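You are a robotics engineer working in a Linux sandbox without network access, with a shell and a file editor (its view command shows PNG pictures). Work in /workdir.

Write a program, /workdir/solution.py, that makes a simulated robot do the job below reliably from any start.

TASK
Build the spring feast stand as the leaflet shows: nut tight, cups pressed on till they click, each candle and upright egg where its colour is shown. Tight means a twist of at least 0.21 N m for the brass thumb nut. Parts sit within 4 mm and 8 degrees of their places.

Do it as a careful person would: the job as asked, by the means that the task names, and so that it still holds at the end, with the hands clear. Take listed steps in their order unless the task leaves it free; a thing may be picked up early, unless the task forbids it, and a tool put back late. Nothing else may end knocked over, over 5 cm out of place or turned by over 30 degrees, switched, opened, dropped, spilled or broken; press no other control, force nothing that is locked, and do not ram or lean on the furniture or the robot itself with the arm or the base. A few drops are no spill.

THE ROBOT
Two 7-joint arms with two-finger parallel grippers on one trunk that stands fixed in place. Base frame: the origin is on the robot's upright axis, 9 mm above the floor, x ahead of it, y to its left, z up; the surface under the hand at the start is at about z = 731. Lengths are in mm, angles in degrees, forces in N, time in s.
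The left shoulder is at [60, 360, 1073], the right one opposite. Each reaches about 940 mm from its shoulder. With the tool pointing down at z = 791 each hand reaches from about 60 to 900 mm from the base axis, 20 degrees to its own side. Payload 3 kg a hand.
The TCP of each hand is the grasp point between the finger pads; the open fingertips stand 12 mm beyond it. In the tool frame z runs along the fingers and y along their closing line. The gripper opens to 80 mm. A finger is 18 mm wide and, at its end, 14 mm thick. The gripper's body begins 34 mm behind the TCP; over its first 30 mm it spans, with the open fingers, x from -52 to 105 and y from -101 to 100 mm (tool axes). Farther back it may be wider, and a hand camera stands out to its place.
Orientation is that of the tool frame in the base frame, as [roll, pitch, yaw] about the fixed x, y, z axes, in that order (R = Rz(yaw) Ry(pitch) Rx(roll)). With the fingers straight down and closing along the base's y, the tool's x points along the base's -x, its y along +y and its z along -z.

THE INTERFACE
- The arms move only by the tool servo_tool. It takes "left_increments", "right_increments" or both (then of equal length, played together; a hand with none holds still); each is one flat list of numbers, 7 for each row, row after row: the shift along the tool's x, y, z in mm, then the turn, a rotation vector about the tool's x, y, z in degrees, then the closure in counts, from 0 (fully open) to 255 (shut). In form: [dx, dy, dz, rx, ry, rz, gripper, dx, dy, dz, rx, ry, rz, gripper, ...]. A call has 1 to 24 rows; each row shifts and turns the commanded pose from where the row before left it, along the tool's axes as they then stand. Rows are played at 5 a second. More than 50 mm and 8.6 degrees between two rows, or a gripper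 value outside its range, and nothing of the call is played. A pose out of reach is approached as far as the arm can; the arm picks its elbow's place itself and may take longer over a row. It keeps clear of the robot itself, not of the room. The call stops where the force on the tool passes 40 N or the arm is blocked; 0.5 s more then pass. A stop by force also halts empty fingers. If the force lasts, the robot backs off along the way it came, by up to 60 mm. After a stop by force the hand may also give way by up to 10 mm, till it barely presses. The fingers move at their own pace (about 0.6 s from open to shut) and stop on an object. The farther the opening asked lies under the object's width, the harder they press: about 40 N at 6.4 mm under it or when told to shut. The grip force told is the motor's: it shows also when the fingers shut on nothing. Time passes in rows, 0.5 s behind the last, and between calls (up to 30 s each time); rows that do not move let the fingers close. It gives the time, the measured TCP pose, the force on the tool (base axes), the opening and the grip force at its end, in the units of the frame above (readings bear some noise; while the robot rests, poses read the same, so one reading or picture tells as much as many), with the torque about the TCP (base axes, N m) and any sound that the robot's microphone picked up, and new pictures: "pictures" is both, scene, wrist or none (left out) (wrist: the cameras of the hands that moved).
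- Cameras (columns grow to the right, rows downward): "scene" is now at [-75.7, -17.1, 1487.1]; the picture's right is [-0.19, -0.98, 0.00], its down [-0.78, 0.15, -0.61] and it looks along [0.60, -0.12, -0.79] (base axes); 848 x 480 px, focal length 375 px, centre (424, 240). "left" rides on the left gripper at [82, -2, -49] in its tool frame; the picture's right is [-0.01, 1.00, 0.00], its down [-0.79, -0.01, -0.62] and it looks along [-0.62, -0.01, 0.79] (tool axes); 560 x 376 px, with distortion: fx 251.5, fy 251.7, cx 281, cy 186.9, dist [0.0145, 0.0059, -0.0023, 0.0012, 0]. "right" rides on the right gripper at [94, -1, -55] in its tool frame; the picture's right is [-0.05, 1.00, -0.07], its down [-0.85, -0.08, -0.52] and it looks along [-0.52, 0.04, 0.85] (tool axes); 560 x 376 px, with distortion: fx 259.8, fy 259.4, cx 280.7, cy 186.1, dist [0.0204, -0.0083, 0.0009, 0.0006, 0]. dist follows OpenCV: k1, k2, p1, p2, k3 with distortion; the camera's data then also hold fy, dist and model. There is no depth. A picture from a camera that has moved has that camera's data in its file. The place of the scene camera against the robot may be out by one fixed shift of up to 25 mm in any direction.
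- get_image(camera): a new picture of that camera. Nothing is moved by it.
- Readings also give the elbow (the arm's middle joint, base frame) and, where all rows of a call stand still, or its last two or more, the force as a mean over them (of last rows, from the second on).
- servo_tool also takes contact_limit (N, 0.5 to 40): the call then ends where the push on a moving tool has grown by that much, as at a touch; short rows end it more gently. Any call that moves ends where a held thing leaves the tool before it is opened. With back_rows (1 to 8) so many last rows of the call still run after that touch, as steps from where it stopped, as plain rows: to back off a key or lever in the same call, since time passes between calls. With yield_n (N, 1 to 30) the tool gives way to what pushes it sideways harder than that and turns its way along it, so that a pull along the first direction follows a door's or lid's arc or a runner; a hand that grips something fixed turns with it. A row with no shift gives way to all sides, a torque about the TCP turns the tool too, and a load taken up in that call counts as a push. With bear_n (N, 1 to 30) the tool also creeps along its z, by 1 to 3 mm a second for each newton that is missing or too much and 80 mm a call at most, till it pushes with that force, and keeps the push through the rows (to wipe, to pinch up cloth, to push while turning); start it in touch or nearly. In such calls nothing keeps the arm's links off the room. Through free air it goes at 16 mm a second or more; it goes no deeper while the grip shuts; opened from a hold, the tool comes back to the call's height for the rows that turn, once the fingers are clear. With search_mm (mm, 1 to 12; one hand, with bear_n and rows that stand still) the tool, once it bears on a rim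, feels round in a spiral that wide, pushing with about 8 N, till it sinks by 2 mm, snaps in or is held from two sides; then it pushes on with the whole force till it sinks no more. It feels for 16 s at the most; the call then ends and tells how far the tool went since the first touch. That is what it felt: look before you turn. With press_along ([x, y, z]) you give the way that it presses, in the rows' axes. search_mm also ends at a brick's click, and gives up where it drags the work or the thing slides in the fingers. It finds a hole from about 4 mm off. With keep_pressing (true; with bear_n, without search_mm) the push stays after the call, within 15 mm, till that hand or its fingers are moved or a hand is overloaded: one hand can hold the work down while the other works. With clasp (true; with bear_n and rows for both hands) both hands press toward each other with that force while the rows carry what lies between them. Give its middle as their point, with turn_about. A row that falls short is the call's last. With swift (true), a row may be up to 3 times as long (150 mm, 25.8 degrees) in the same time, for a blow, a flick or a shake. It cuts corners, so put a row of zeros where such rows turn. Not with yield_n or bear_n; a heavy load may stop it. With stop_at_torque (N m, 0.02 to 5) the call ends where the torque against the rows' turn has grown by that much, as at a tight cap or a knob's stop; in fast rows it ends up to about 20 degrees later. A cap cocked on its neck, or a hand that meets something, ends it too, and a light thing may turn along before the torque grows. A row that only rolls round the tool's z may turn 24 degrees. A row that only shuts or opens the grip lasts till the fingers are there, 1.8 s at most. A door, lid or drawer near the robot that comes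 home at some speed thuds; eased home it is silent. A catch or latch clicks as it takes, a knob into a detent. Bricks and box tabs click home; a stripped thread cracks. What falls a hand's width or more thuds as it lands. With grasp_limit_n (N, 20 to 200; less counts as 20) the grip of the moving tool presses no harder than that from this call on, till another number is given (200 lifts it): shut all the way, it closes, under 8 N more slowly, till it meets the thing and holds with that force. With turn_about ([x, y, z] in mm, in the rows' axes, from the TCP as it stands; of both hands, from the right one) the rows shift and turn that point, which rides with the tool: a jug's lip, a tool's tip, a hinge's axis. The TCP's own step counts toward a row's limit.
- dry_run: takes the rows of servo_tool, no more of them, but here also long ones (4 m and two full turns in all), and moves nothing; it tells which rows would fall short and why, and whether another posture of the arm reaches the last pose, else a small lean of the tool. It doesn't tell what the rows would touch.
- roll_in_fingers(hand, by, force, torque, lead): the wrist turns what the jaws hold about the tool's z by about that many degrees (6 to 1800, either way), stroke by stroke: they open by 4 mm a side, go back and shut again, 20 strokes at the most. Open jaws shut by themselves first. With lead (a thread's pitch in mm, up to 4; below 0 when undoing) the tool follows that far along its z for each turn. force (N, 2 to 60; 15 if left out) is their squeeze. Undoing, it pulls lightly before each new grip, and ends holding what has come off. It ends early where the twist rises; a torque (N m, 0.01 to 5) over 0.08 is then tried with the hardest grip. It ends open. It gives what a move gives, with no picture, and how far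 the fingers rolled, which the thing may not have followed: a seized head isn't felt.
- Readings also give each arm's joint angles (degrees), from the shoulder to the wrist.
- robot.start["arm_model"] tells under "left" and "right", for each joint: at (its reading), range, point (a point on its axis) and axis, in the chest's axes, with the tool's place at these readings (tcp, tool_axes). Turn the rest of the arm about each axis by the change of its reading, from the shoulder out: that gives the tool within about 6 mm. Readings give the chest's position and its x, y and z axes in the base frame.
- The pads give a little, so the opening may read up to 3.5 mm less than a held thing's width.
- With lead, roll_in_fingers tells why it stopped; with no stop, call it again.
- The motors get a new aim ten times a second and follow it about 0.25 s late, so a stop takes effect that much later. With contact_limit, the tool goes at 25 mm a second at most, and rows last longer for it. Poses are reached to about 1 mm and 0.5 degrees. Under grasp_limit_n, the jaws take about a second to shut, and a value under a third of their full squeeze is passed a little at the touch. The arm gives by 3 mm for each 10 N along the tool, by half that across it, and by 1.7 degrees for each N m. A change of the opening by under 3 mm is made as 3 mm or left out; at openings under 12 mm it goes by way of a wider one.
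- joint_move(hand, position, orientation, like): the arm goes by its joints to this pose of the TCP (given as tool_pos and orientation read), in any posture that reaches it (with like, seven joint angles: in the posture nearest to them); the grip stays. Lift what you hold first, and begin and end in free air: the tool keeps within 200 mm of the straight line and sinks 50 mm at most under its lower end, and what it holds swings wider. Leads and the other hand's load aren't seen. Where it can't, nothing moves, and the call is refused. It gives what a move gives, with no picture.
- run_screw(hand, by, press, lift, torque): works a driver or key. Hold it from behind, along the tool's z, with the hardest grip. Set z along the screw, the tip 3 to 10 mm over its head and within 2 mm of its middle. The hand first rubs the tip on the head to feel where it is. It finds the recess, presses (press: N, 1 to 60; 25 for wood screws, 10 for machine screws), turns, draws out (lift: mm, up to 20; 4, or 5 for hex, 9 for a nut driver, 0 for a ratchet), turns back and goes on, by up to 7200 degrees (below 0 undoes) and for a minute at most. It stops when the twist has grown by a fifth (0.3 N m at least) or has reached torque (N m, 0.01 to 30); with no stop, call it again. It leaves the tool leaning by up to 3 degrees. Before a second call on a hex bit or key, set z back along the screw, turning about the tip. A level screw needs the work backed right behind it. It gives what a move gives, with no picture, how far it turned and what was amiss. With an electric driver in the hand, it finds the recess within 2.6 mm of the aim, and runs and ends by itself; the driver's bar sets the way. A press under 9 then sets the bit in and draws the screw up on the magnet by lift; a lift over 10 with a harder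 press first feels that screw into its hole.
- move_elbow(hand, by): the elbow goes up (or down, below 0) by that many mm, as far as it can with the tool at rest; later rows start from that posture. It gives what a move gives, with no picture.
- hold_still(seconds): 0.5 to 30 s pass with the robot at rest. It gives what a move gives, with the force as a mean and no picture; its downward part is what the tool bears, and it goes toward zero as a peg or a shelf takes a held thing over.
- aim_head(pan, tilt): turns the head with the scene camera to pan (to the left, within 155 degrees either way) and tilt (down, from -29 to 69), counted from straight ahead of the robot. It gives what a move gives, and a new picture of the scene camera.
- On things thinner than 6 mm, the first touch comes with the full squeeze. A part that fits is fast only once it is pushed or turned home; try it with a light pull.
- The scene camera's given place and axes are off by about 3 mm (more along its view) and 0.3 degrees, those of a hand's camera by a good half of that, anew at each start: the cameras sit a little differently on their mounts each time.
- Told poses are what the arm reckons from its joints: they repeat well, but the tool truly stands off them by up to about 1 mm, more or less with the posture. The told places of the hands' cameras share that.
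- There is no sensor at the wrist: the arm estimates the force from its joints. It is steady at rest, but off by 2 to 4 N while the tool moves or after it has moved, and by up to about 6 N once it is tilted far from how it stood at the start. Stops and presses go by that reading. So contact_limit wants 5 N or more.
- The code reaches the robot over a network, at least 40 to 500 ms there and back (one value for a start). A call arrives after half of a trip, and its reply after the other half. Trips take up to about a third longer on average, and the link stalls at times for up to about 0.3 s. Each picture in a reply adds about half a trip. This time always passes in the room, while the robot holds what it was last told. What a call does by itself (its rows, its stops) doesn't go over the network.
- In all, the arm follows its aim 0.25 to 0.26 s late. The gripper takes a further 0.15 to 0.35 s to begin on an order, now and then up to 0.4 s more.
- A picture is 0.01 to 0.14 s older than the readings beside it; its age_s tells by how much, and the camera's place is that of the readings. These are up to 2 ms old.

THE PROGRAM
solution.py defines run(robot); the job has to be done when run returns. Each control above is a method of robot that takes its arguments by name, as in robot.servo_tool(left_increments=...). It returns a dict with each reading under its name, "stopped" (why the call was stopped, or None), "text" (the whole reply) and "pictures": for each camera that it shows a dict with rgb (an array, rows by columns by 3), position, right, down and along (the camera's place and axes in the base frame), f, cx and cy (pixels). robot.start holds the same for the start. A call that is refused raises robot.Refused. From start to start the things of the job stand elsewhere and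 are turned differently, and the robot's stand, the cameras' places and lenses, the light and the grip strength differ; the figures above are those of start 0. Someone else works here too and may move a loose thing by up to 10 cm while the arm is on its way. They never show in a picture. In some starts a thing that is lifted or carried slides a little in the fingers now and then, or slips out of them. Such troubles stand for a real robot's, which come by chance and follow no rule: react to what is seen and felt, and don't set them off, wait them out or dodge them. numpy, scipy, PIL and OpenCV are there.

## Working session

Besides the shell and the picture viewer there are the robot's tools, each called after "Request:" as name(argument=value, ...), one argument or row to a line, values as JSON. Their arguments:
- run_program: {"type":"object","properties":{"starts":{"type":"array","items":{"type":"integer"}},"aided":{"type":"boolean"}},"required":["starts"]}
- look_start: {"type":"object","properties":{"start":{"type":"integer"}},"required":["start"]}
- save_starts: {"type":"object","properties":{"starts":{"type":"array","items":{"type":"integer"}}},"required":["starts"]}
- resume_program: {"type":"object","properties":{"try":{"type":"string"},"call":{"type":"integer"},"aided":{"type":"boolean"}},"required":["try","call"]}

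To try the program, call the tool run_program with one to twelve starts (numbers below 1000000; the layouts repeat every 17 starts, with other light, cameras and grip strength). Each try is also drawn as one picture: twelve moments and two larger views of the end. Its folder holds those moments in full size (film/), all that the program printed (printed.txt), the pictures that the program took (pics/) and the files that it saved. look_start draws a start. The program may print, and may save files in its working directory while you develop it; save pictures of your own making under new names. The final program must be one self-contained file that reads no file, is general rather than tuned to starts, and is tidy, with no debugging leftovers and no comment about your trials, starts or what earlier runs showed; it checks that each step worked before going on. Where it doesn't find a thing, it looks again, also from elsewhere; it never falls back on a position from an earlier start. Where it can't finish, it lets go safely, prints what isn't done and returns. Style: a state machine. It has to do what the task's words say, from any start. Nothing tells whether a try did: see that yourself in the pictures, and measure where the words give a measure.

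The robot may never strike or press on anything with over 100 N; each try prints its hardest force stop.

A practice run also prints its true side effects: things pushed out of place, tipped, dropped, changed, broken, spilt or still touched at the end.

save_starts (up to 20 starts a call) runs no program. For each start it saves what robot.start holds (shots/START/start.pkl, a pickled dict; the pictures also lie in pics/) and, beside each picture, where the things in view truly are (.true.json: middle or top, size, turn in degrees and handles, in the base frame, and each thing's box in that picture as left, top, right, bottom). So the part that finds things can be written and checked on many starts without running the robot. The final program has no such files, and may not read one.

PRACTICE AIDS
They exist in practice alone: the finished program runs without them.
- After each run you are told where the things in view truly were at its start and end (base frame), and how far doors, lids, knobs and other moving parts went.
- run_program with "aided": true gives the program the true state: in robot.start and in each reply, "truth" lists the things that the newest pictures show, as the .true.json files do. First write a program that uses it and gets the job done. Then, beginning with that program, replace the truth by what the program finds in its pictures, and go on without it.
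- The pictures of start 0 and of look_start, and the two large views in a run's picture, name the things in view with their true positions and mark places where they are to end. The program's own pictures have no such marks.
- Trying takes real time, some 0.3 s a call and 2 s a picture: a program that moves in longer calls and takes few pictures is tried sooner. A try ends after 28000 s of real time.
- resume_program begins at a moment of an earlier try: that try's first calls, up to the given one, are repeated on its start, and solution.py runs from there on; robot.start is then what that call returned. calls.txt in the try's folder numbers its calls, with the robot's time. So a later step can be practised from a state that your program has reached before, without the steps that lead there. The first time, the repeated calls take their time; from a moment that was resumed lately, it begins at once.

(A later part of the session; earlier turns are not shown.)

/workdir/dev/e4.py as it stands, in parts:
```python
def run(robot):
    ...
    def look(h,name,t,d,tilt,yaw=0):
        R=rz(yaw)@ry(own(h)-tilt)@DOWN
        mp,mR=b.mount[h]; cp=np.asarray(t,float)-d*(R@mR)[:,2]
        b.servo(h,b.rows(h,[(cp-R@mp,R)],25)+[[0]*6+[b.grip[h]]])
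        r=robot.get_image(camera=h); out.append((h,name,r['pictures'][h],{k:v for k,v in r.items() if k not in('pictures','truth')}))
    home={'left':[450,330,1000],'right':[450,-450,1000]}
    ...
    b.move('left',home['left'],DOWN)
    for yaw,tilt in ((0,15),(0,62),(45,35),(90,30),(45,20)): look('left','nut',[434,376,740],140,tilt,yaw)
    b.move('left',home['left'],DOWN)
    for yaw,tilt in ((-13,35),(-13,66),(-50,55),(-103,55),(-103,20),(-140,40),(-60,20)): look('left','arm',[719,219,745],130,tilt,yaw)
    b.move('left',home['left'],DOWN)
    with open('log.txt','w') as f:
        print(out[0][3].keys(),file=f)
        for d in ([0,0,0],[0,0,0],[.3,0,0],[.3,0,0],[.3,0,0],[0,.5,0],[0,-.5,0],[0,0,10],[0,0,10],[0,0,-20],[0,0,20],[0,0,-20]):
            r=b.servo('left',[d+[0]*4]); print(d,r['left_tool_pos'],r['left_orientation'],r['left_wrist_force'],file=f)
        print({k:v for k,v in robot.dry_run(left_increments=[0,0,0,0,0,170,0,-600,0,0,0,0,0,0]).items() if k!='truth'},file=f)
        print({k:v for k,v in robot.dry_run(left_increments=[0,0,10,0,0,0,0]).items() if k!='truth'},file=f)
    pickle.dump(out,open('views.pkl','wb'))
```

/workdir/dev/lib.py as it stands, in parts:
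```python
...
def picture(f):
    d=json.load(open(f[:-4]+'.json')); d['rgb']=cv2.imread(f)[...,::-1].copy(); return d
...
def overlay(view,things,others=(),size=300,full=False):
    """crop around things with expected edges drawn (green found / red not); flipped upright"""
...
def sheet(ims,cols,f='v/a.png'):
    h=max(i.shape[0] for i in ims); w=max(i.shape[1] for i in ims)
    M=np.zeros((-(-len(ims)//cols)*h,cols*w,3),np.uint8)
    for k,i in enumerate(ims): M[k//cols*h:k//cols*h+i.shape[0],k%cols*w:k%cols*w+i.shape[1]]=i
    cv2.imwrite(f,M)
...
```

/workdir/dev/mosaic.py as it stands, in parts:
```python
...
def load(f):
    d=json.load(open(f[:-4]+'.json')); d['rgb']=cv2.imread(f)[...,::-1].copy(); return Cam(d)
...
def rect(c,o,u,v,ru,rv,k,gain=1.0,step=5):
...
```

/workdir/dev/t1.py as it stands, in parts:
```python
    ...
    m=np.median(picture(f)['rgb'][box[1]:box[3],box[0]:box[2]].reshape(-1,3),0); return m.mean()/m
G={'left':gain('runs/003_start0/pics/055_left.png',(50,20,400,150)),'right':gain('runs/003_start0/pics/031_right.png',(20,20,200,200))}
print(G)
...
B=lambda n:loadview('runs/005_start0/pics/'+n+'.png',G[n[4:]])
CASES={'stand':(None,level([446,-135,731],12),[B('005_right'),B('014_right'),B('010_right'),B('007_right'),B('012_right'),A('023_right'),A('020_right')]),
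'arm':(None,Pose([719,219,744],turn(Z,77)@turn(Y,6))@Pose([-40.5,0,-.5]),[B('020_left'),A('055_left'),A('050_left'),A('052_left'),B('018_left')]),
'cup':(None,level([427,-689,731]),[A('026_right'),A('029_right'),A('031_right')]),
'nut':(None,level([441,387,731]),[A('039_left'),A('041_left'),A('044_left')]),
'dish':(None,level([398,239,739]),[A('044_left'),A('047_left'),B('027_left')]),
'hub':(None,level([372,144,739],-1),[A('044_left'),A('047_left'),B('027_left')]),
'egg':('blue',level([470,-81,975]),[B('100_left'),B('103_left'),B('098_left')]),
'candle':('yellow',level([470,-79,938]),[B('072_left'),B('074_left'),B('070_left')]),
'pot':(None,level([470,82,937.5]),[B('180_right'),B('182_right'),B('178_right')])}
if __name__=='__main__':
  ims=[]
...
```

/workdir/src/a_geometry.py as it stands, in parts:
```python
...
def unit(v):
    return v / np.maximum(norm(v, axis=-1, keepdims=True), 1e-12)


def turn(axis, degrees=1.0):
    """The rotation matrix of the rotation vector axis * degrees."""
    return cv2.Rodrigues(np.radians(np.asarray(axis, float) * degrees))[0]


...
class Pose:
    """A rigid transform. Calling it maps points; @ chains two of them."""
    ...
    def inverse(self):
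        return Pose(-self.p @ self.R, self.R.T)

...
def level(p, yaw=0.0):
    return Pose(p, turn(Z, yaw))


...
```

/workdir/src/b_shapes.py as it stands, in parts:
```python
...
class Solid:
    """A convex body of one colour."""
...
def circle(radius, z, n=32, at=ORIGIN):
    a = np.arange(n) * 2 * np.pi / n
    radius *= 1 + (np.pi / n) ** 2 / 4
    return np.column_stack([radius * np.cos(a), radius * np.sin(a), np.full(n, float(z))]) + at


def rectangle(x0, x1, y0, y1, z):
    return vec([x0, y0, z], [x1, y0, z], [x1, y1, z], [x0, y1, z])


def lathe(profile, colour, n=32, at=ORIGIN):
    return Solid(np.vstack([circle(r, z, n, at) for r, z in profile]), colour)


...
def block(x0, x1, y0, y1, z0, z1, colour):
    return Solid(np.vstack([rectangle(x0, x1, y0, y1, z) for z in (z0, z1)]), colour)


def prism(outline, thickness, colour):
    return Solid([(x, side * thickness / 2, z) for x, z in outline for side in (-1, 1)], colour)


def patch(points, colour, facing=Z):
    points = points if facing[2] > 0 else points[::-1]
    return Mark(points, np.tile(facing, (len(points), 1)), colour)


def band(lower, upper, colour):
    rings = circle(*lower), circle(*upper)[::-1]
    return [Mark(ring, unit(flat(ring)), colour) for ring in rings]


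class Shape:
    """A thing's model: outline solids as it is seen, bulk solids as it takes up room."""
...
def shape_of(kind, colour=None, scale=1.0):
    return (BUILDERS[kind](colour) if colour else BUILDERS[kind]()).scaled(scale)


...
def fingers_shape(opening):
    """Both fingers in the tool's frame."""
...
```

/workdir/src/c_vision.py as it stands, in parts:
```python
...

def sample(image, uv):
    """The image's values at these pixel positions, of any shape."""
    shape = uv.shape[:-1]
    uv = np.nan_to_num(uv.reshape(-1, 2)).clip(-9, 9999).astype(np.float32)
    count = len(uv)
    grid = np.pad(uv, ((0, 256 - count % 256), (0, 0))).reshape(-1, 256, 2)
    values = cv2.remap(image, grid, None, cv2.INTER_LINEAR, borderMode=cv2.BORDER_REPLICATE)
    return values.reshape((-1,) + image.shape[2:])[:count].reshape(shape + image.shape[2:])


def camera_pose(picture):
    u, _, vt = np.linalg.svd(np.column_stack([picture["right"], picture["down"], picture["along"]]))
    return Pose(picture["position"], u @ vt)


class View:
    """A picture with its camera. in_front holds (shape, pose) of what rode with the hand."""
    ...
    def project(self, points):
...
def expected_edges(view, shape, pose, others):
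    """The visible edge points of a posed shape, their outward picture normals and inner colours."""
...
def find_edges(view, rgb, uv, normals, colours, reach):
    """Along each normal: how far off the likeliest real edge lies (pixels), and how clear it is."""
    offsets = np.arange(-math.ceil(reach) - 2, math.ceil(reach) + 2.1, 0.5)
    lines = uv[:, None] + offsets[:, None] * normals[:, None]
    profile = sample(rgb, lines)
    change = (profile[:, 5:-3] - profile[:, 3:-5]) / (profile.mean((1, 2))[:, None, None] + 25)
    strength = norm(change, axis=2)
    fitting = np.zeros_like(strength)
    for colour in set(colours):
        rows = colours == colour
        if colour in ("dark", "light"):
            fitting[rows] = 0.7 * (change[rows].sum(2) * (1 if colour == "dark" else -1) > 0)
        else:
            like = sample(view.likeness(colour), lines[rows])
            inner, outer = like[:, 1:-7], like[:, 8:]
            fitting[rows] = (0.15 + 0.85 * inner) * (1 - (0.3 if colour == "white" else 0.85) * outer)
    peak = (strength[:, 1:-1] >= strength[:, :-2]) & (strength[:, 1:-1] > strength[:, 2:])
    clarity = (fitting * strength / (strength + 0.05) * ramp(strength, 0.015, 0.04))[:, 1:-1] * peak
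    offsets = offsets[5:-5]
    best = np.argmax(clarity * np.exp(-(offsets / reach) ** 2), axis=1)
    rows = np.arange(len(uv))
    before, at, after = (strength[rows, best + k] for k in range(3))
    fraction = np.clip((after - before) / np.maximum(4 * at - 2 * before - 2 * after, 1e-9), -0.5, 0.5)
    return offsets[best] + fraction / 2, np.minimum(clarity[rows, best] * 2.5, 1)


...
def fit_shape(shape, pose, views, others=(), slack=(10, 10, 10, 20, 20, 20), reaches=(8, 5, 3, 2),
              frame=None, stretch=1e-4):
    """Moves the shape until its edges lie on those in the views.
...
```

```bash
cd /workdir
cat > dev/ba.py <<'EOF'
exec(open('/workdir/dev/t1.py').read().split("if __name__")[0])
from scipy.sparse import lil_matrix
data=pickle.load(open('runs/006_start0/views.pkl','rb'))
def b_stand(d):
    marks=[]
    for k in range(4):
        at=turn(Z,45+90*k)@(d['rc']*X); marks+=[patch(circle(d['ro'],d['rt'],32,at),'light'),patch(circle(d['ri'],d['rt'],32,at),'dark')]
    return Shape([lathe([(d['r0'],0),(d['R'],d['rim']-d['rw']),(d['R'],d['rim'])],'copper',96),lathe([(12.5,73),(d['fr'],d['f0']),(d['fr'],d['ft'])],'brass'),block(-d['q'],d['q'],-d['q'],d['q'],d['ft'],99,'brass'),lathe([(d['rr'],99),(d['rr'],129.6)],'brass',16)],marks)
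def b_arm(d):
    T=d['top'];h=d['h']; t=d['t']
    up=[(-t,T),(d['u1'],T),(d['u2'],d['lo']+h),(d['u3'],d['lo']+h),(d['u4'],d['e']+h),(d['end'],d['e']+h)]
    lo=[(-t,0),(d['l1'],0),(d['l2'],d['lo']),(d['l3'],d['lo']),(d['l4'],d['e']),(d['end'],d['e'])]
    bar=[prism(up[i:i+2]+lo[i:i+2],d['th'],'brass') for i in range(5)]
    ten=Solid([(a*x,b*y,z) for x,y,z in ((t,d['th']/2,0),(t,d['th']/2,d['cz']-d['tl']),(t-d['c'],d['th']/2-d['cy'],-d['tl'])) for a in(-1,1) for b in (-1,1)],'brass')
    at=d['reach']*X
    return Shape(bar+[ten,lathe([(4,d['d0']),(d['dr'],d['d1']),(d['dr'],d['dt'])],'brass',24,at),lathe([(d['pr'],d['dt']),(d['pr'],d['pt']-2),(d['pr2'],d['pt'])],'brass',12,at)])
def b_cup(d): return Shape([lathe([(d['r'],0),(d['r'],d['h'])],'brass'),lathe([(d['r'],7.5),(d['R'],d['p0']),(d['R'],d['p1'])],'brass')],[patch(circle(d['m'],d['h']),'dark')])
def b_nut(d): return Shape([lathe([(d['r'],0),(d['r'],d['h'])],'brass')],[patch(circle(d['m'],d['hm'],16),'dark')])
def b_dish(d): return Shape([lathe([(11,0),(11,12)],'copper',16),lathe([(d['r0'],d['z0']),(d['R'],27.7)],'copper',48)],[patch(circle(d['m'],d['fl'],16),'dark'),patch(circle(d['ri'],27.7,48),'dark')])
def b_hub(d):
    holes=[rectangle(-d['q'],d['q'],-d['q'],d['q'],0)]+[rectangle(d['c']-d['a'],d['c']+d['a'],-d['b'],d['b'],0)@R.T for R in QUARTERS]
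    return Shape([block(-d['H'],d['H'],-d['H'],d['H'],0,d['h'],'walnut')],[patch(x+d['h']*Z,'dark') for x in holes])
EZ=[0,1.5,4,8,13,18,23,28,33,38,43,47,49.8]
def b_egg(d): return Shape([lathe([(d[f'r{i}'],z) for i,z in enumerate(EZ)]+[(2,d['h'])],'blue',24)],band((19.3,d['b0']),(18.8,d['b1']),'light'))
def b_candle(d): return Shape([lathe([(d['r0'],0),(d['rf'],1.5),(d['rf'],d['z1'])],'yellow',24),lathe([(d['rf'],d['z1']),(d['r'],d['z2']),(d['r'],d['z3']),(1.5,d['h'])],'yellow',24)])
OBJ={'stand':(b_stand,dict(rc=82.5,ro=19.7,ri=17,rt=18,r0=121,R=126.3,rim=14,rw=1,fr=16.6,f0=78,ft=82.3,q=5.8,rr=3.5)),
'arm':(b_arm,dict(top=8.9,h=8.9,t=3.95,u1=15.8,u2=33.6,u3=53.3,u4=69,end=80,lo=-11.9,e=-3,l1=14.8,l2=33.6,l3=55.3,l4=71,th=4.9,cz=2,c=1,cy=.5,tl=17.8,reach=76,d0=3,d1=9,dr=8.9,dt=11.9,pr=3,pr2=1.8,pt=18.8)),
'cup':(b_cup,dict(r=9.85,h=29.7,R=18.7,p0=9.3,p1=10.9,m=7.4)),'nut':(b_nut,dict(r=13.7,h=13.4,m=4,hm=13.4)),
'dish':(b_dish,dict(r0=44,z0=12,R=47.9,m=4.1,fl=14.8,ri=45)),'hub':(b_hub,dict(q=6.1,c=17.4,a=4.1,b=2.65,H=25.65,h=19.8)),
'egg':(b_egg,dict({f'r{i}':r for i,r in enumerate([6.3,9,12.3,15.5,18,19.2,19.5,18.9,17.6,15.6,12.6,9.2,5.8])},h=51.3,b0=25.3,b1=29.3)),
'candle':(b_candle,dict(r0=4.8,rf=5.6,z1=22.5,z2=26,z3=77,r=9.8,h=83.8))}
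PIC=[]; INST=[]
def add(d,h): PIC.append((d,h)); return len(PIC)-1
def old(run,n): return add(picture(f'runs/00{run}_start0/pics/{n}.png'),n[4:])
idx={}
for h,n,d,_ in data: idx.setdefault(n,[]).append(add(d,h))
INST=[['stand',CASES['stand'][1],idx['stand']+[old(5,'007_right'),old(5,'010_right')],1],['arm',CASES['arm'][1],idx['arm']+[old(5,'020_left')],0],['cup',level([423,-681,731]),idx['cup']+[old(3,'029_right'),old(3,'031_right')],1],
['nut',level([434,376,732]),idx['nut'],1],['dish',CASES['dish'][1],idx['dish'],1],['hub',CASES['hub'][1],idx['dish'],1],
['egg',CASES['egg'][1],[old(5,n) for n in('100_left','103_left','098_left')],1],['candle',CASES['candle'][1],[old(5,n) for n in('072_left','074_left','070_left')],1],
['cup',level([471,-80,976]),[old(5,n) for n in('043_left','045_left','041_left')],1]]
st=pickle.load(open('shots/0/start.pkl','rb'))
MOUNT={h:Pose(st[h+'_tool_pos'],Rotation.from_euler('xyz',st[h+'_orientation'],degrees=True).as_matrix()).inverse@camera_pose(st['pictures'][h]) for h in G}
names=[];sig=[]
def par(n,s): names.append(n); sig.append(s)
for h in G:
    for k in range(6): par((h,k),2 if k<3 else .3)
par('pp',0.5); par('bias',.2)
for i in range(len(PIC)):
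    for k in range(6): par(('v',i,k),.25 if k<3 else .04)
for j,I in enumerate(INST):
    for k in range(6): par(('o',j,k),(.15 if I[3] and k in(3,4) else 10))
for n,(f,d) in OBJ.items():
    for k in d: par((n,k),1.0)
ix={n:i for i,n in enumerate(names)}; sig=np.array(sig); x=np.zeros(len(names))
def six(x,*key): v=x[[ix[key+(k,)] for k in range(6)]]; return Pose(v[:3],turn(v[3:]))
def view(x,i,full=False):
    d,h=PIC[i]; tool=camera_pose(d)@MOUNT[h].inverse@six(x,'v',i); c=six(x,h)
    v=View(d,tool@Pose(MOUNT[h].p+c.p,c.R@MOUNT[h].R),G[h],[(fingers_shape(80),tool)] if full else ()); v.middle+=x[ix['pp']]; return v
def shape(x,n): f,d=OBJ[n]; return f({k:v+x[ix[(n,k)]] for k,v in d.items()})
def opose(x,j): c=six(x,'o',j); p=INST[j][1]; return Pose(p.p+c.p,c.R@p.R)
def loops(v,s,p): return [v.project(p(a.vertices)) for a in s.outline]+[v.project(p(m.points)) for m in s.marks]
def dist(uv,pts):
    h=uv[cv2.convexHull(uv.astype(np.float32),clockwise=True,returnPoints=False)[:,0]]; e=np.roll(h,-1,0)-h; ok=norm(e,axis=1)>1e-3
    n=unit(e[ok])[:,::-1]*(-1,1); return (pts@n.T-np.sum(n*h[ok],1)).max(1)
for j,I in enumerate(INST):
    I[1]=fit_shape(shape(x,I[0]),I[1],[view(x,i,1) for i in I[2]],slack=(10,10,10)+((.01,.01,20) if I[3] else (20,)*3),reaches=(15,10,8,5,3)).pose
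for reach in (8,6,4,3,2,2,1.5,1.5):
    H=np.diag(1/sig**2); g=-x/sig**2; rms={}
    SH={n:shape(x,n) for n in OBJ}; SD={}
    for n in OBJ:
        for k in OBJ[n][1]: y=x.copy(); y[ix[(n,k)]]+=.01; SD[ix[(n,k)]]=shape(y,n)
    for j,(n,_,vs,_) in enumerate(INST):
        for i in vs:
            v=view(x,i,1); s=SH[n]; p=opose(x,j)
            P,nn,col=expected_edges(v,s,p,[(shape_of('pot'),level([400,58,739]))])
            if len(P)<5: continue
            uv=v.project(P); off,cl=find_edges(v,v.rgb,uv,nn,col,reach); m=uv+off[:,None]*nn
            own=np.argmin([np.abs(dist(l,uv)) for l in loops(v,s,p)],0)
            def res(v,s,p,b):
                r=np.zeros(len(m))
                for k,l in enumerate(loops(v,s,p)):
                    if (own==k).any(): r[own==k]=dist(l,m[own==k])
                return r-b*(own<len(s.outline))
            b=x[ix['bias']]; r=res(v,s,p,b); cols=[];J=[]
            for key in [(PIC[i][1],k) for k in range(6)]+['pp']+[('v',i,k) for k in range(6)]+[('o',j,k) for k in range(6)]+['bias']+[(n,k) for k in OBJ[n][1]]:
                y=x.copy(); y[ix[key]]+=.01; cols.append(ix[key])
                J.append((res(view(y,i),SD.get(ix[key],s),opose(y,j),y[ix['bias']])-r)/.01)
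            J=np.array(J).T; w=cl/(1+(r/(reach/3))**2)**2/.6**2
            H[np.ix_(cols,cols)]+=J.T*w@J; g[cols]-=J.T*w@r; rms.setdefault(n,[]).extend(np.abs(r[cl>.3]))
    x+=np.linalg.solve(H,g)
print({n:round(float(np.median(v)),2) for n,v in rms.items()})
for h in G: print(h,MOUNT[h].p,x[[ix[(h,k)] for k in range(6)]])
print('pp',x[ix['pp']],'bias',x[ix['bias']],'view sd',np.array([[x[ix[('v',i,k)]] for k in range(6)] for i in range(len(PIC))]).std(0))
for n,(f,d) in OBJ.items(): print(n,' '.join(f'{k}={v+x[ix[(n,k)]]:.2f}' for k,v in d.items()))
for j,I in enumerate(INST): p=opose(x,j); print(I[0],p.p,round(p.yaw,1),round(p.tilt,1),end='; ')
ims=[overlay(view(x,INST[j][2][k],1),[(shape(x,INST[j][0]),opose(x,j))],size=400) for j,k in ((0,6),(3,1),(4,1),(1,-1))]
sheet(ims,4)
EOF
time python3 dev/ba.py
```

```text
{'left': array([0.89, 0.96, 1.21]), 'right': array([0.89, 0.97, 1.19])}
{'stand': 0.17, 'arm': 0.25, 'cup': 0.18, 'nut': 0.15, 'dish': 0.4, 'hub': 0.16, 'egg': 0.15, 'candle': 0.12}
left [ 80.9  -0.1 -48.9] [ 2.39 -1.58  2.13 -0.05 -0.1  -0.21]
right [ 93.3  -0.4 -53.2] [ 0.28 -0.64  0.27  0.12  0.05 -0.18]
pp 0.1330783651944361 bias -0.1804856981829295 view sd [0.16 0.24 0.16 0.01 0.01 0.01]
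stand rc=84.80 ro=20.35 ri=17.63 rt=17.08 r0=121.00 R=124.41 rim=14.85 rw=0.99 fr=16.83 f0=79.25 ft=83.34 q=5.93 rr=3.69
arm top=7.52 h=6.70 t=4.03 u1=16.13 u2=35.23 u3=54.98 u4=70.70 end=80.61 lo=-12.63 e=-3.75 l1=15.80 l2=35.17 l3=55.09 l4=70.35 th=5.47 cz=2.31 c=1.36 cy=0.35 tl=18.04 reach=76.57 d0=3.61 d1=9.05 dr=8.79 dt=11.26 pr=3.12 pr2=1.68 pt=18.13
cup r=9.78 h=29.64 R=18.80 p0=9.00 p1=10.82 m=7.42
nut r=14.01 h=9.71 m=4.19 hm=10.02
dish r0=44.19 z0=12.73 R=48.01 m=4.10 fl=14.80 ri=44.89
hub q=6.20 c=17.20 a=4.02 b=2.68 H=25.61 h=20.01
egg r0=6.30 r1=8.59 r2=12.17 r3=15.35 r4=17.88 r5=19.06 r6=19.13 r7=18.79 r8=17.71 r9=15.80 r10=12.90 r11=8.97 r12=5.63 h=51.68 b0=23.53 b1=27.66
candle r0=4.48 rf=5.88 z1=21.98 z2=25.82 z3=76.39 r=9.78 h=84.04
stand [ 446.27 -135.22  731.31] 12.2 0.1; arm [710.98 179.97 749.63] 77.0 6.7; cup [ 422.05 -680.76  730.71] -0.9 0.1; nut [431.91 375.79 734.54] -16.1 0.0; dish [397.84 240.21 738.5 ] -2.4 0.5; hub [372.76 143.82 739.17] -0.5 0.1; egg [469.06 -79.9  972.35] -0.0 0.1; candle [469.32 -79.53 935.68] -2.8 0.1; cup [470.49 -78.99 972.97] -9.6 0.1; 
real	0m13.982s
user	0m14.005s
sys	0m0.269s
```

View /workdir/v/a.png

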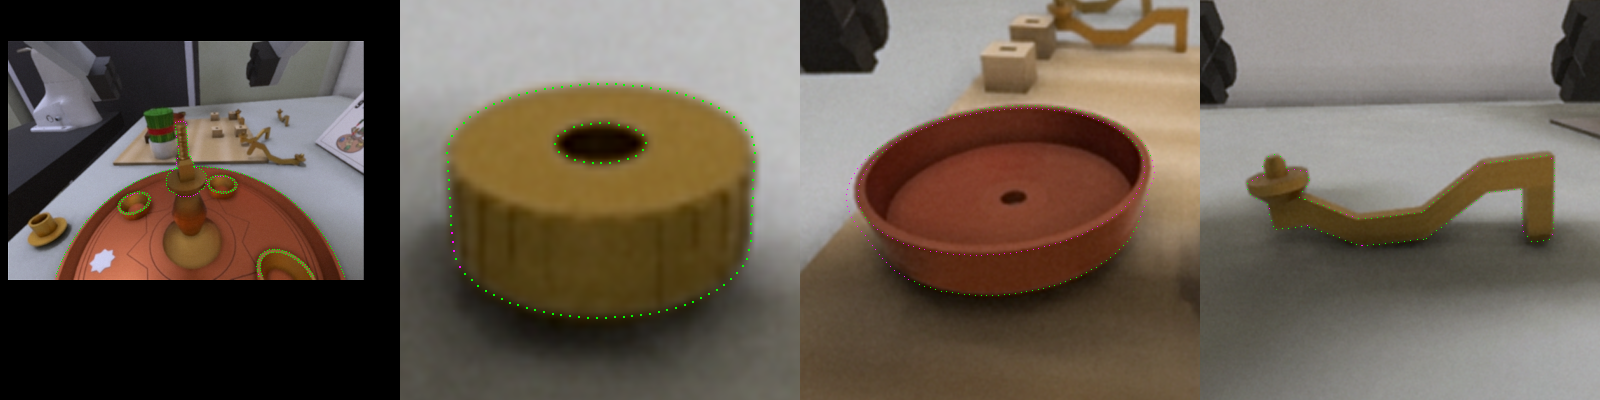

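```bash
cd /workdir && python3 - <<'EOF'
import re
s=open('src/c_vision.py').read()
s=s.replace('''    strength = norm(change, axis=2)
    fitting = np.zeros_like(strength)
''','''    fitting = np.zeros(change.shape[:2])
''')
s=s.replace('''            fitting[rows] = (0.15 + 0.85 * inner) * (1 - (0.3 if colour == "white" else 0.85) * outer)
''','''            fitting[rows] = (0.15 + 0.85 * inner) * (1 - (0.3 if colour == "white" else 0.85) * outer)
        if colour in TINTS:  # mere shading of the thing's own colour counts for less
            tint = unit(vec(*TINTS[colour]) ** GAMMA)
            change[rows] -= SHADE * (change[rows] @ tint)[..., None] * tint
    strength = norm(change, axis=2)
''')
s=s.replace('''    profile = sample(rgb, lines)
    change = (profile[:, 5:-3] - profile[:, 3:-5]) / (profile.mean((1, 2))[:, None, None] + 25)
''','''    profile = sample(rgb, lines)
    profile = (profile / (profile.mean((1, 2))[:, None, None] + 15)) ** GAMMA / GAMMA
    change = profile[:, 5:-3] - profile[:, 3:-5]
''')
s=s.replace('''

def sample(image''','''TINTS = {"brass": (170, 120, 45), "yellow": (170, 130, 15), "red": (150, 30, 25), "green": (35, 120, 45),
         "blue": (30, 60, 150), "copper": (170, 80, 50)}
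GAMMA, SHADE = 1.0, 0.0


def sample(image''',1)
open('src/c_vision.py','w').write(s)
s=open('dev/ba.py').read()
s=s.replace("from scipy.sparse import lil_matrix","GAMMA,SHADE=float(sys.argv[1]),float(sys.argv[2])")
s=s.replace("r0=44,z0=12,R=47.9,m=4.1,fl=14.8,ri=45","r0=43,z0=12,R=46.3,m=4.1,fl=14.8,ri=43.3")
open('dev/ba.py','w').write(s)
EOF
for a in "1 0" "1 0.7" "2.2 0" "2.2 0.7"; do echo "== $a"; python3 dev/ba.py $a | grep -E "^(\{'stand|pp|arm|dish)" | sed -E 's/u1=.*l4=[0-9.]+//'; done
```

```text
== 1 0
{'stand': 0.17, 'arm': 0.26, 'cup': 0.17, 'nut': 0.15, 'dish': 0.12, 'hub': 0.14, 'egg': 0.15, 'candle': 0.11}
pp 0.047344951548114626 bias -0.14438413830295482 view sd [0.11 0.13 0.12 0.01 0.01 0.01]
arm top=7.48 h=6.68 t=4.03  th=5.41 cz=2.49 c=1.37 cy=0.47 tl=18.09 reach=76.47 d0=3.94 d1=9.32 dr=8.99 dt=10.41 pr=3.06 pr2=1.61 pt=18.17
dish r0=43.23 z0=9.98 R=46.50 m=4.10 fl=14.80 ri=43.31
== 1 0.7
{'stand': 0.16, 'arm': 0.3, 'cup': 0.19, 'nut': 0.14, 'dish': 0.14, 'hub': 0.14, 'egg': 0.14, 'candle': 0.13}
pp -0.03322777652183699 bias -0.15570745669344907 view sd [0.11 0.12 0.1  0.01 0.01 0.01]
arm top=7.75 h=6.80 t=4.01  th=5.30 cz=2.42 c=1.30 cy=0.54 tl=18.16 reach=76.43 d0=4.15 d1=9.02 dr=8.66 dt=12.03 pr=3.12 pr2=1.63 pt=18.10
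dish r0=43.27 z0=9.98 R=46.53 m=4.10 fl=14.80 ri=43.31
== 2.2 0
{'stand': 0.14, 'arm': 0.26, 'cup': 0.17, 'nut': 0.14, 'dish': 0.11, 'hub': 0.11, 'egg': 0.12, 'candle': 0.09}
pp 0.052399489388187344 bias 0.02441602848280918 view sd [0.12 0.11 0.11 0.01 0.01 0.01]
arm top=7.58 h=6.63 t=4.13  th=5.07 cz=2.37 c=1.40 cy=-0.14 tl=17.81 reach=76.66 d0=3.43 d1=9.26 dr=8.71 dt=11.44 pr=2.87 pr2=1.53 pt=18.53
dish r0=43.08 z0=10.19 R=46.32 m=4.10 fl=14.80 ri=43.44
== 2.2 0.7
{'stand': 0.14, 'arm': 0.23, 'cup': 0.16, 'nut': 0.12, 'dish': 0.12, 'hub': 0.11, 'egg': 0.13, 'candle': 0.1}
pp 0.04648700203916841 bias 0.10185118773660558 view sd [0.1  0.11 0.09 0.01 0.01 0.01]
arm top=9.05 h=6.67 t=4.13  th=4.92 cz=2.34 c=1.17 cy=0.64 tl=18.25 reach=76.35 d0=3.34 d1=9.25 dr=8.62 dt=12.42 pr=3.12 pr2=1.82 pt=18.42
dish r0=42.97 z0=10.17 R=46.27 m=4.10 fl=14.80 ri=43.41
```

```bash
cd /workdir && python3 - <<'EOF'
s=open('dev/ba.py').read()
s=s.replace("d['e']+h","d['e']+d['h2']").replace("dict(top=8.9,h=8.9,","dict(top=8.9,h=8.9,h2=8.9,")
s=s.replace("for reach in (8,6,4,3,2,2,1.5,1.5):","for k,v in enumerate((2.4,-1.6,2.1,-.05,-.1,-.2)): x[ix[('left',k)]]=v\nINST[1][1]=fit_shape(shape(x,'arm'),INST[1][1],[view(x,i,1) for i in INST[1][2]]).pose\nfor reach in (6,4,3,3,2,2,1.5,1.5):")
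s=s[:s.index('ims=[overlay')]+'''ims=[overlay(view(x,INST[j][2][k],1),[(shape(x,INST[j][0]),opose(x,j))],size=900)[290:610] for j,k in ((1,1),(1,2))]
sheet(ims,2)
pickle.dump({h:Pose(MOUNT[h].p+six(x,h).p,six(x,h).R@MOUNT[h].R).__dict__ for h in G},open('dev/mount0.pkl','wb'))
'''
open('dev/ba.py','w').write(s)
EOF
python3 dev/ba.py 2.2 0.6 | tail -n +2
```

```text
{'stand': 0.14, 'arm': 0.14, 'cup': 0.12, 'nut': 0.13, 'dish': 0.13, 'hub': 0.12, 'egg': 0.18, 'candle': 0.09}
left [ 80.9  -0.1 -48.9] [ 2.39 -2.05  2.19 -0.11 -0.1  -0.19]
right [ 93.3  -0.4 -53.2] [ 0.1  -0.71  0.43  0.11  0.09 -0.17]
pp 0.02806921323299049 bias 0.06663111457931299 view sd [0.16 0.12 0.12 0.01 0.01 0.01]
stand rc=84.70 ro=20.16 ri=17.81 rt=16.30 r0=121.00 R=124.02 rim=14.52 rw=1.02 fr=16.62 f0=78.07 ft=82.35 q=5.96 rr=3.80
arm top=9.10 h=8.89 h2=8.59 t=4.10 u1=15.91 u2=35.21 u3=54.72 u4=69.36 end=80.37 lo=-12.33 e=-3.43 l1=15.49 l2=35.12 l3=55.03 l4=69.95 th=4.89 cz=2.55 c=1.16 cy=0.32 tl=18.06 reach=76.26 d0=3.68 d1=9.28 dr=8.74 dt=12.54 pr=3.13 pr2=1.94 pt=18.38
cup r=9.91 h=29.63 R=18.47 p0=10.26 p1=11.36 m=7.64
nut r=14.05 h=9.66 m=4.33 hm=9.85
dish r0=42.79 z0=10.96 R=45.97 m=4.10 fl=14.80 ri=43.13
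hub q=6.55 c=17.09 a=4.39 b=3.06 H=25.47 h=20.07
egg r0=6.90 r1=9.00 r2=12.62 r3=15.54 r4=18.06 r5=18.61 r6=18.69 r7=18.28 r8=17.68 r9=15.62 r10=13.10 r11=9.64 r12=6.04 h=51.77 b0=24.74 b1=30.26
candle r0=4.71 rf=5.95 z1=21.83 z2=25.79 z3=76.59 r=9.88 h=84.51
stand [ 446.21 -135.24  732.28] 12.2 0.0; arm [710.55 179.66 749.53] 77.2 6.7; cup [ 422.04 -680.75  730.61] -3.1 0.0; nut [432.08 375.46 734.89] 2.5 0.0; dish [398.24 239.46 740.55] 3.2 0.0; hub [372.6  144.81 740.25] -0.6 0.0; egg [468.85 -79.32 972.53] -2.4 0.0; candle [469.04 -79.99 935.73] 13.1 0.1; cup [470.63 -77.01 973.66] -12.8 0.0; 
```

View /workdir/v/a.png

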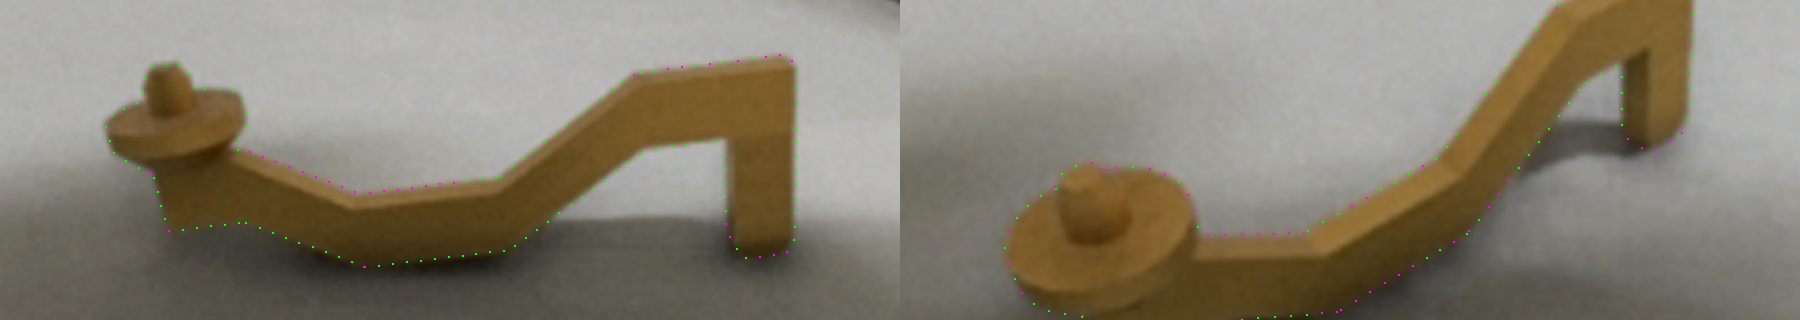

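```bash
cd /workdir && python3 dev/ba.py 1.6 0.7 | tail -n +2 | tee dev/dims.txt; cat > dev/t2.py <<'EOF'
exec(open('/workdir/dev/lib.py').read())
from mosaic import rect
M={h:Pose(**d) for h,d in pickle.load(open('dev/mount0.pkl','rb')).items()}
data=pickle.load(open('runs/006_start0/views.pkl','rb')); ims=[]
for h in M:
    ds=[d for hh,n,d,_ in data if hh==h]; d=dict(ds[0]); d['rgb']=np.mean([x['rgb'] for x in ds],0).astype(np.uint8)
    v=View(d,M[h])
    class C: rgb=v.raw; proj=staticmethod(v.project)
    for s in (1,-1): ims.append(rect(C,[8.75,40*s,0],[0,s,0],[0,0,-1],(-12,22),(-17,12),12,1.5))
sheet(ims,4)
EOF
PYTHONPATH=dev python3 dev/t2.py
```

```text
{'stand': 0.14, 'arm': 0.15, 'cup': 0.18, 'nut': 0.12, 'dish': 0.12, 'hub': 0.13, 'egg': 0.22, 'candle': 0.1}
left [ 80.9  -0.1 -48.9] [ 2.36 -2.04  2.26 -0.11 -0.08 -0.18]
right [ 93.3  -0.4 -53.2] [ 0.2  -0.65  0.5   0.13  0.07 -0.15]
pp -0.005117857520147416 bias -0.014598477949496008 view sd [0.15 0.13 0.11 0.01 0.01 0.01]
stand rc=84.68 ro=20.23 ri=17.73 rt=16.37 r0=121.00 R=124.09 rim=14.38 rw=0.98 fr=16.69 f0=78.30 ft=82.40 q=5.93 rr=3.82
arm top=8.99 h=8.95 h2=8.57 t=4.06 u1=15.82 u2=35.23 u3=54.88 u4=69.32 end=80.28 lo=-12.50 e=-3.50 l1=15.58 l2=35.22 l3=55.05 l4=69.84 th=4.98 cz=2.57 c=1.33 cy=0.33 tl=18.06 reach=76.21 d0=3.70 d1=9.13 dr=8.71 dt=12.44 pr=3.09 pr2=1.82 pt=18.25
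cup r=9.79 h=29.96 R=18.52 p0=10.02 p1=11.48 m=7.55
nut r=14.02 h=9.65 m=4.26 hm=9.88
dish r0=42.94 z0=11.25 R=46.09 m=4.10 fl=14.80 ri=43.10
hub q=6.41 c=17.11 a=4.24 b=2.91 H=25.45 h=20.05
egg r0=6.83 r1=8.89 r2=12.38 r3=15.45 r4=17.77 r5=18.74 r6=19.17 r7=18.78 r8=17.58 r9=15.50 r10=12.96 r11=9.58 r12=5.85 h=51.53 b0=24.61 b1=30.20
candle r0=4.68 rf=5.90 z1=21.87 z2=25.85 z3=76.50 r=9.83 h=84.02
stand [ 446.23 -135.23  732.18] 12.2 0.0; arm [710.55 179.71 749.5 ] 77.2 6.7; cup [ 422.09 -680.77  730.27] -1.3 0.0; nut [432.1  375.52 734.67] 3.0 0.0; dish [398.25 239.45 740.38] 3.4 0.0; hub [372.56 144.7  740.01] -0.6 0.0; egg [468.9  -79.26 972.52] -8.6 0.0; candle [469.04 -80.   935.72] 0.5 0.1; cup [470.53 -77.78 973.86] 8.5 0.0; Traceback (most recent call last):
  File "/workdir/dev/t2.py", line 1, in <module>
    exec(open('/workdir/dev/lib.py').read())
    ~~~~^^^^^^^^^^^^^^^^^^^^^^^^^^^^^^^^^^^^
  File "<string>", line 3, in <module>
  File "/workdir/src/a_geometry.py", line 12, in <module>
    import cv2
ModuleNotFoundError: No module named 'cv2'
```

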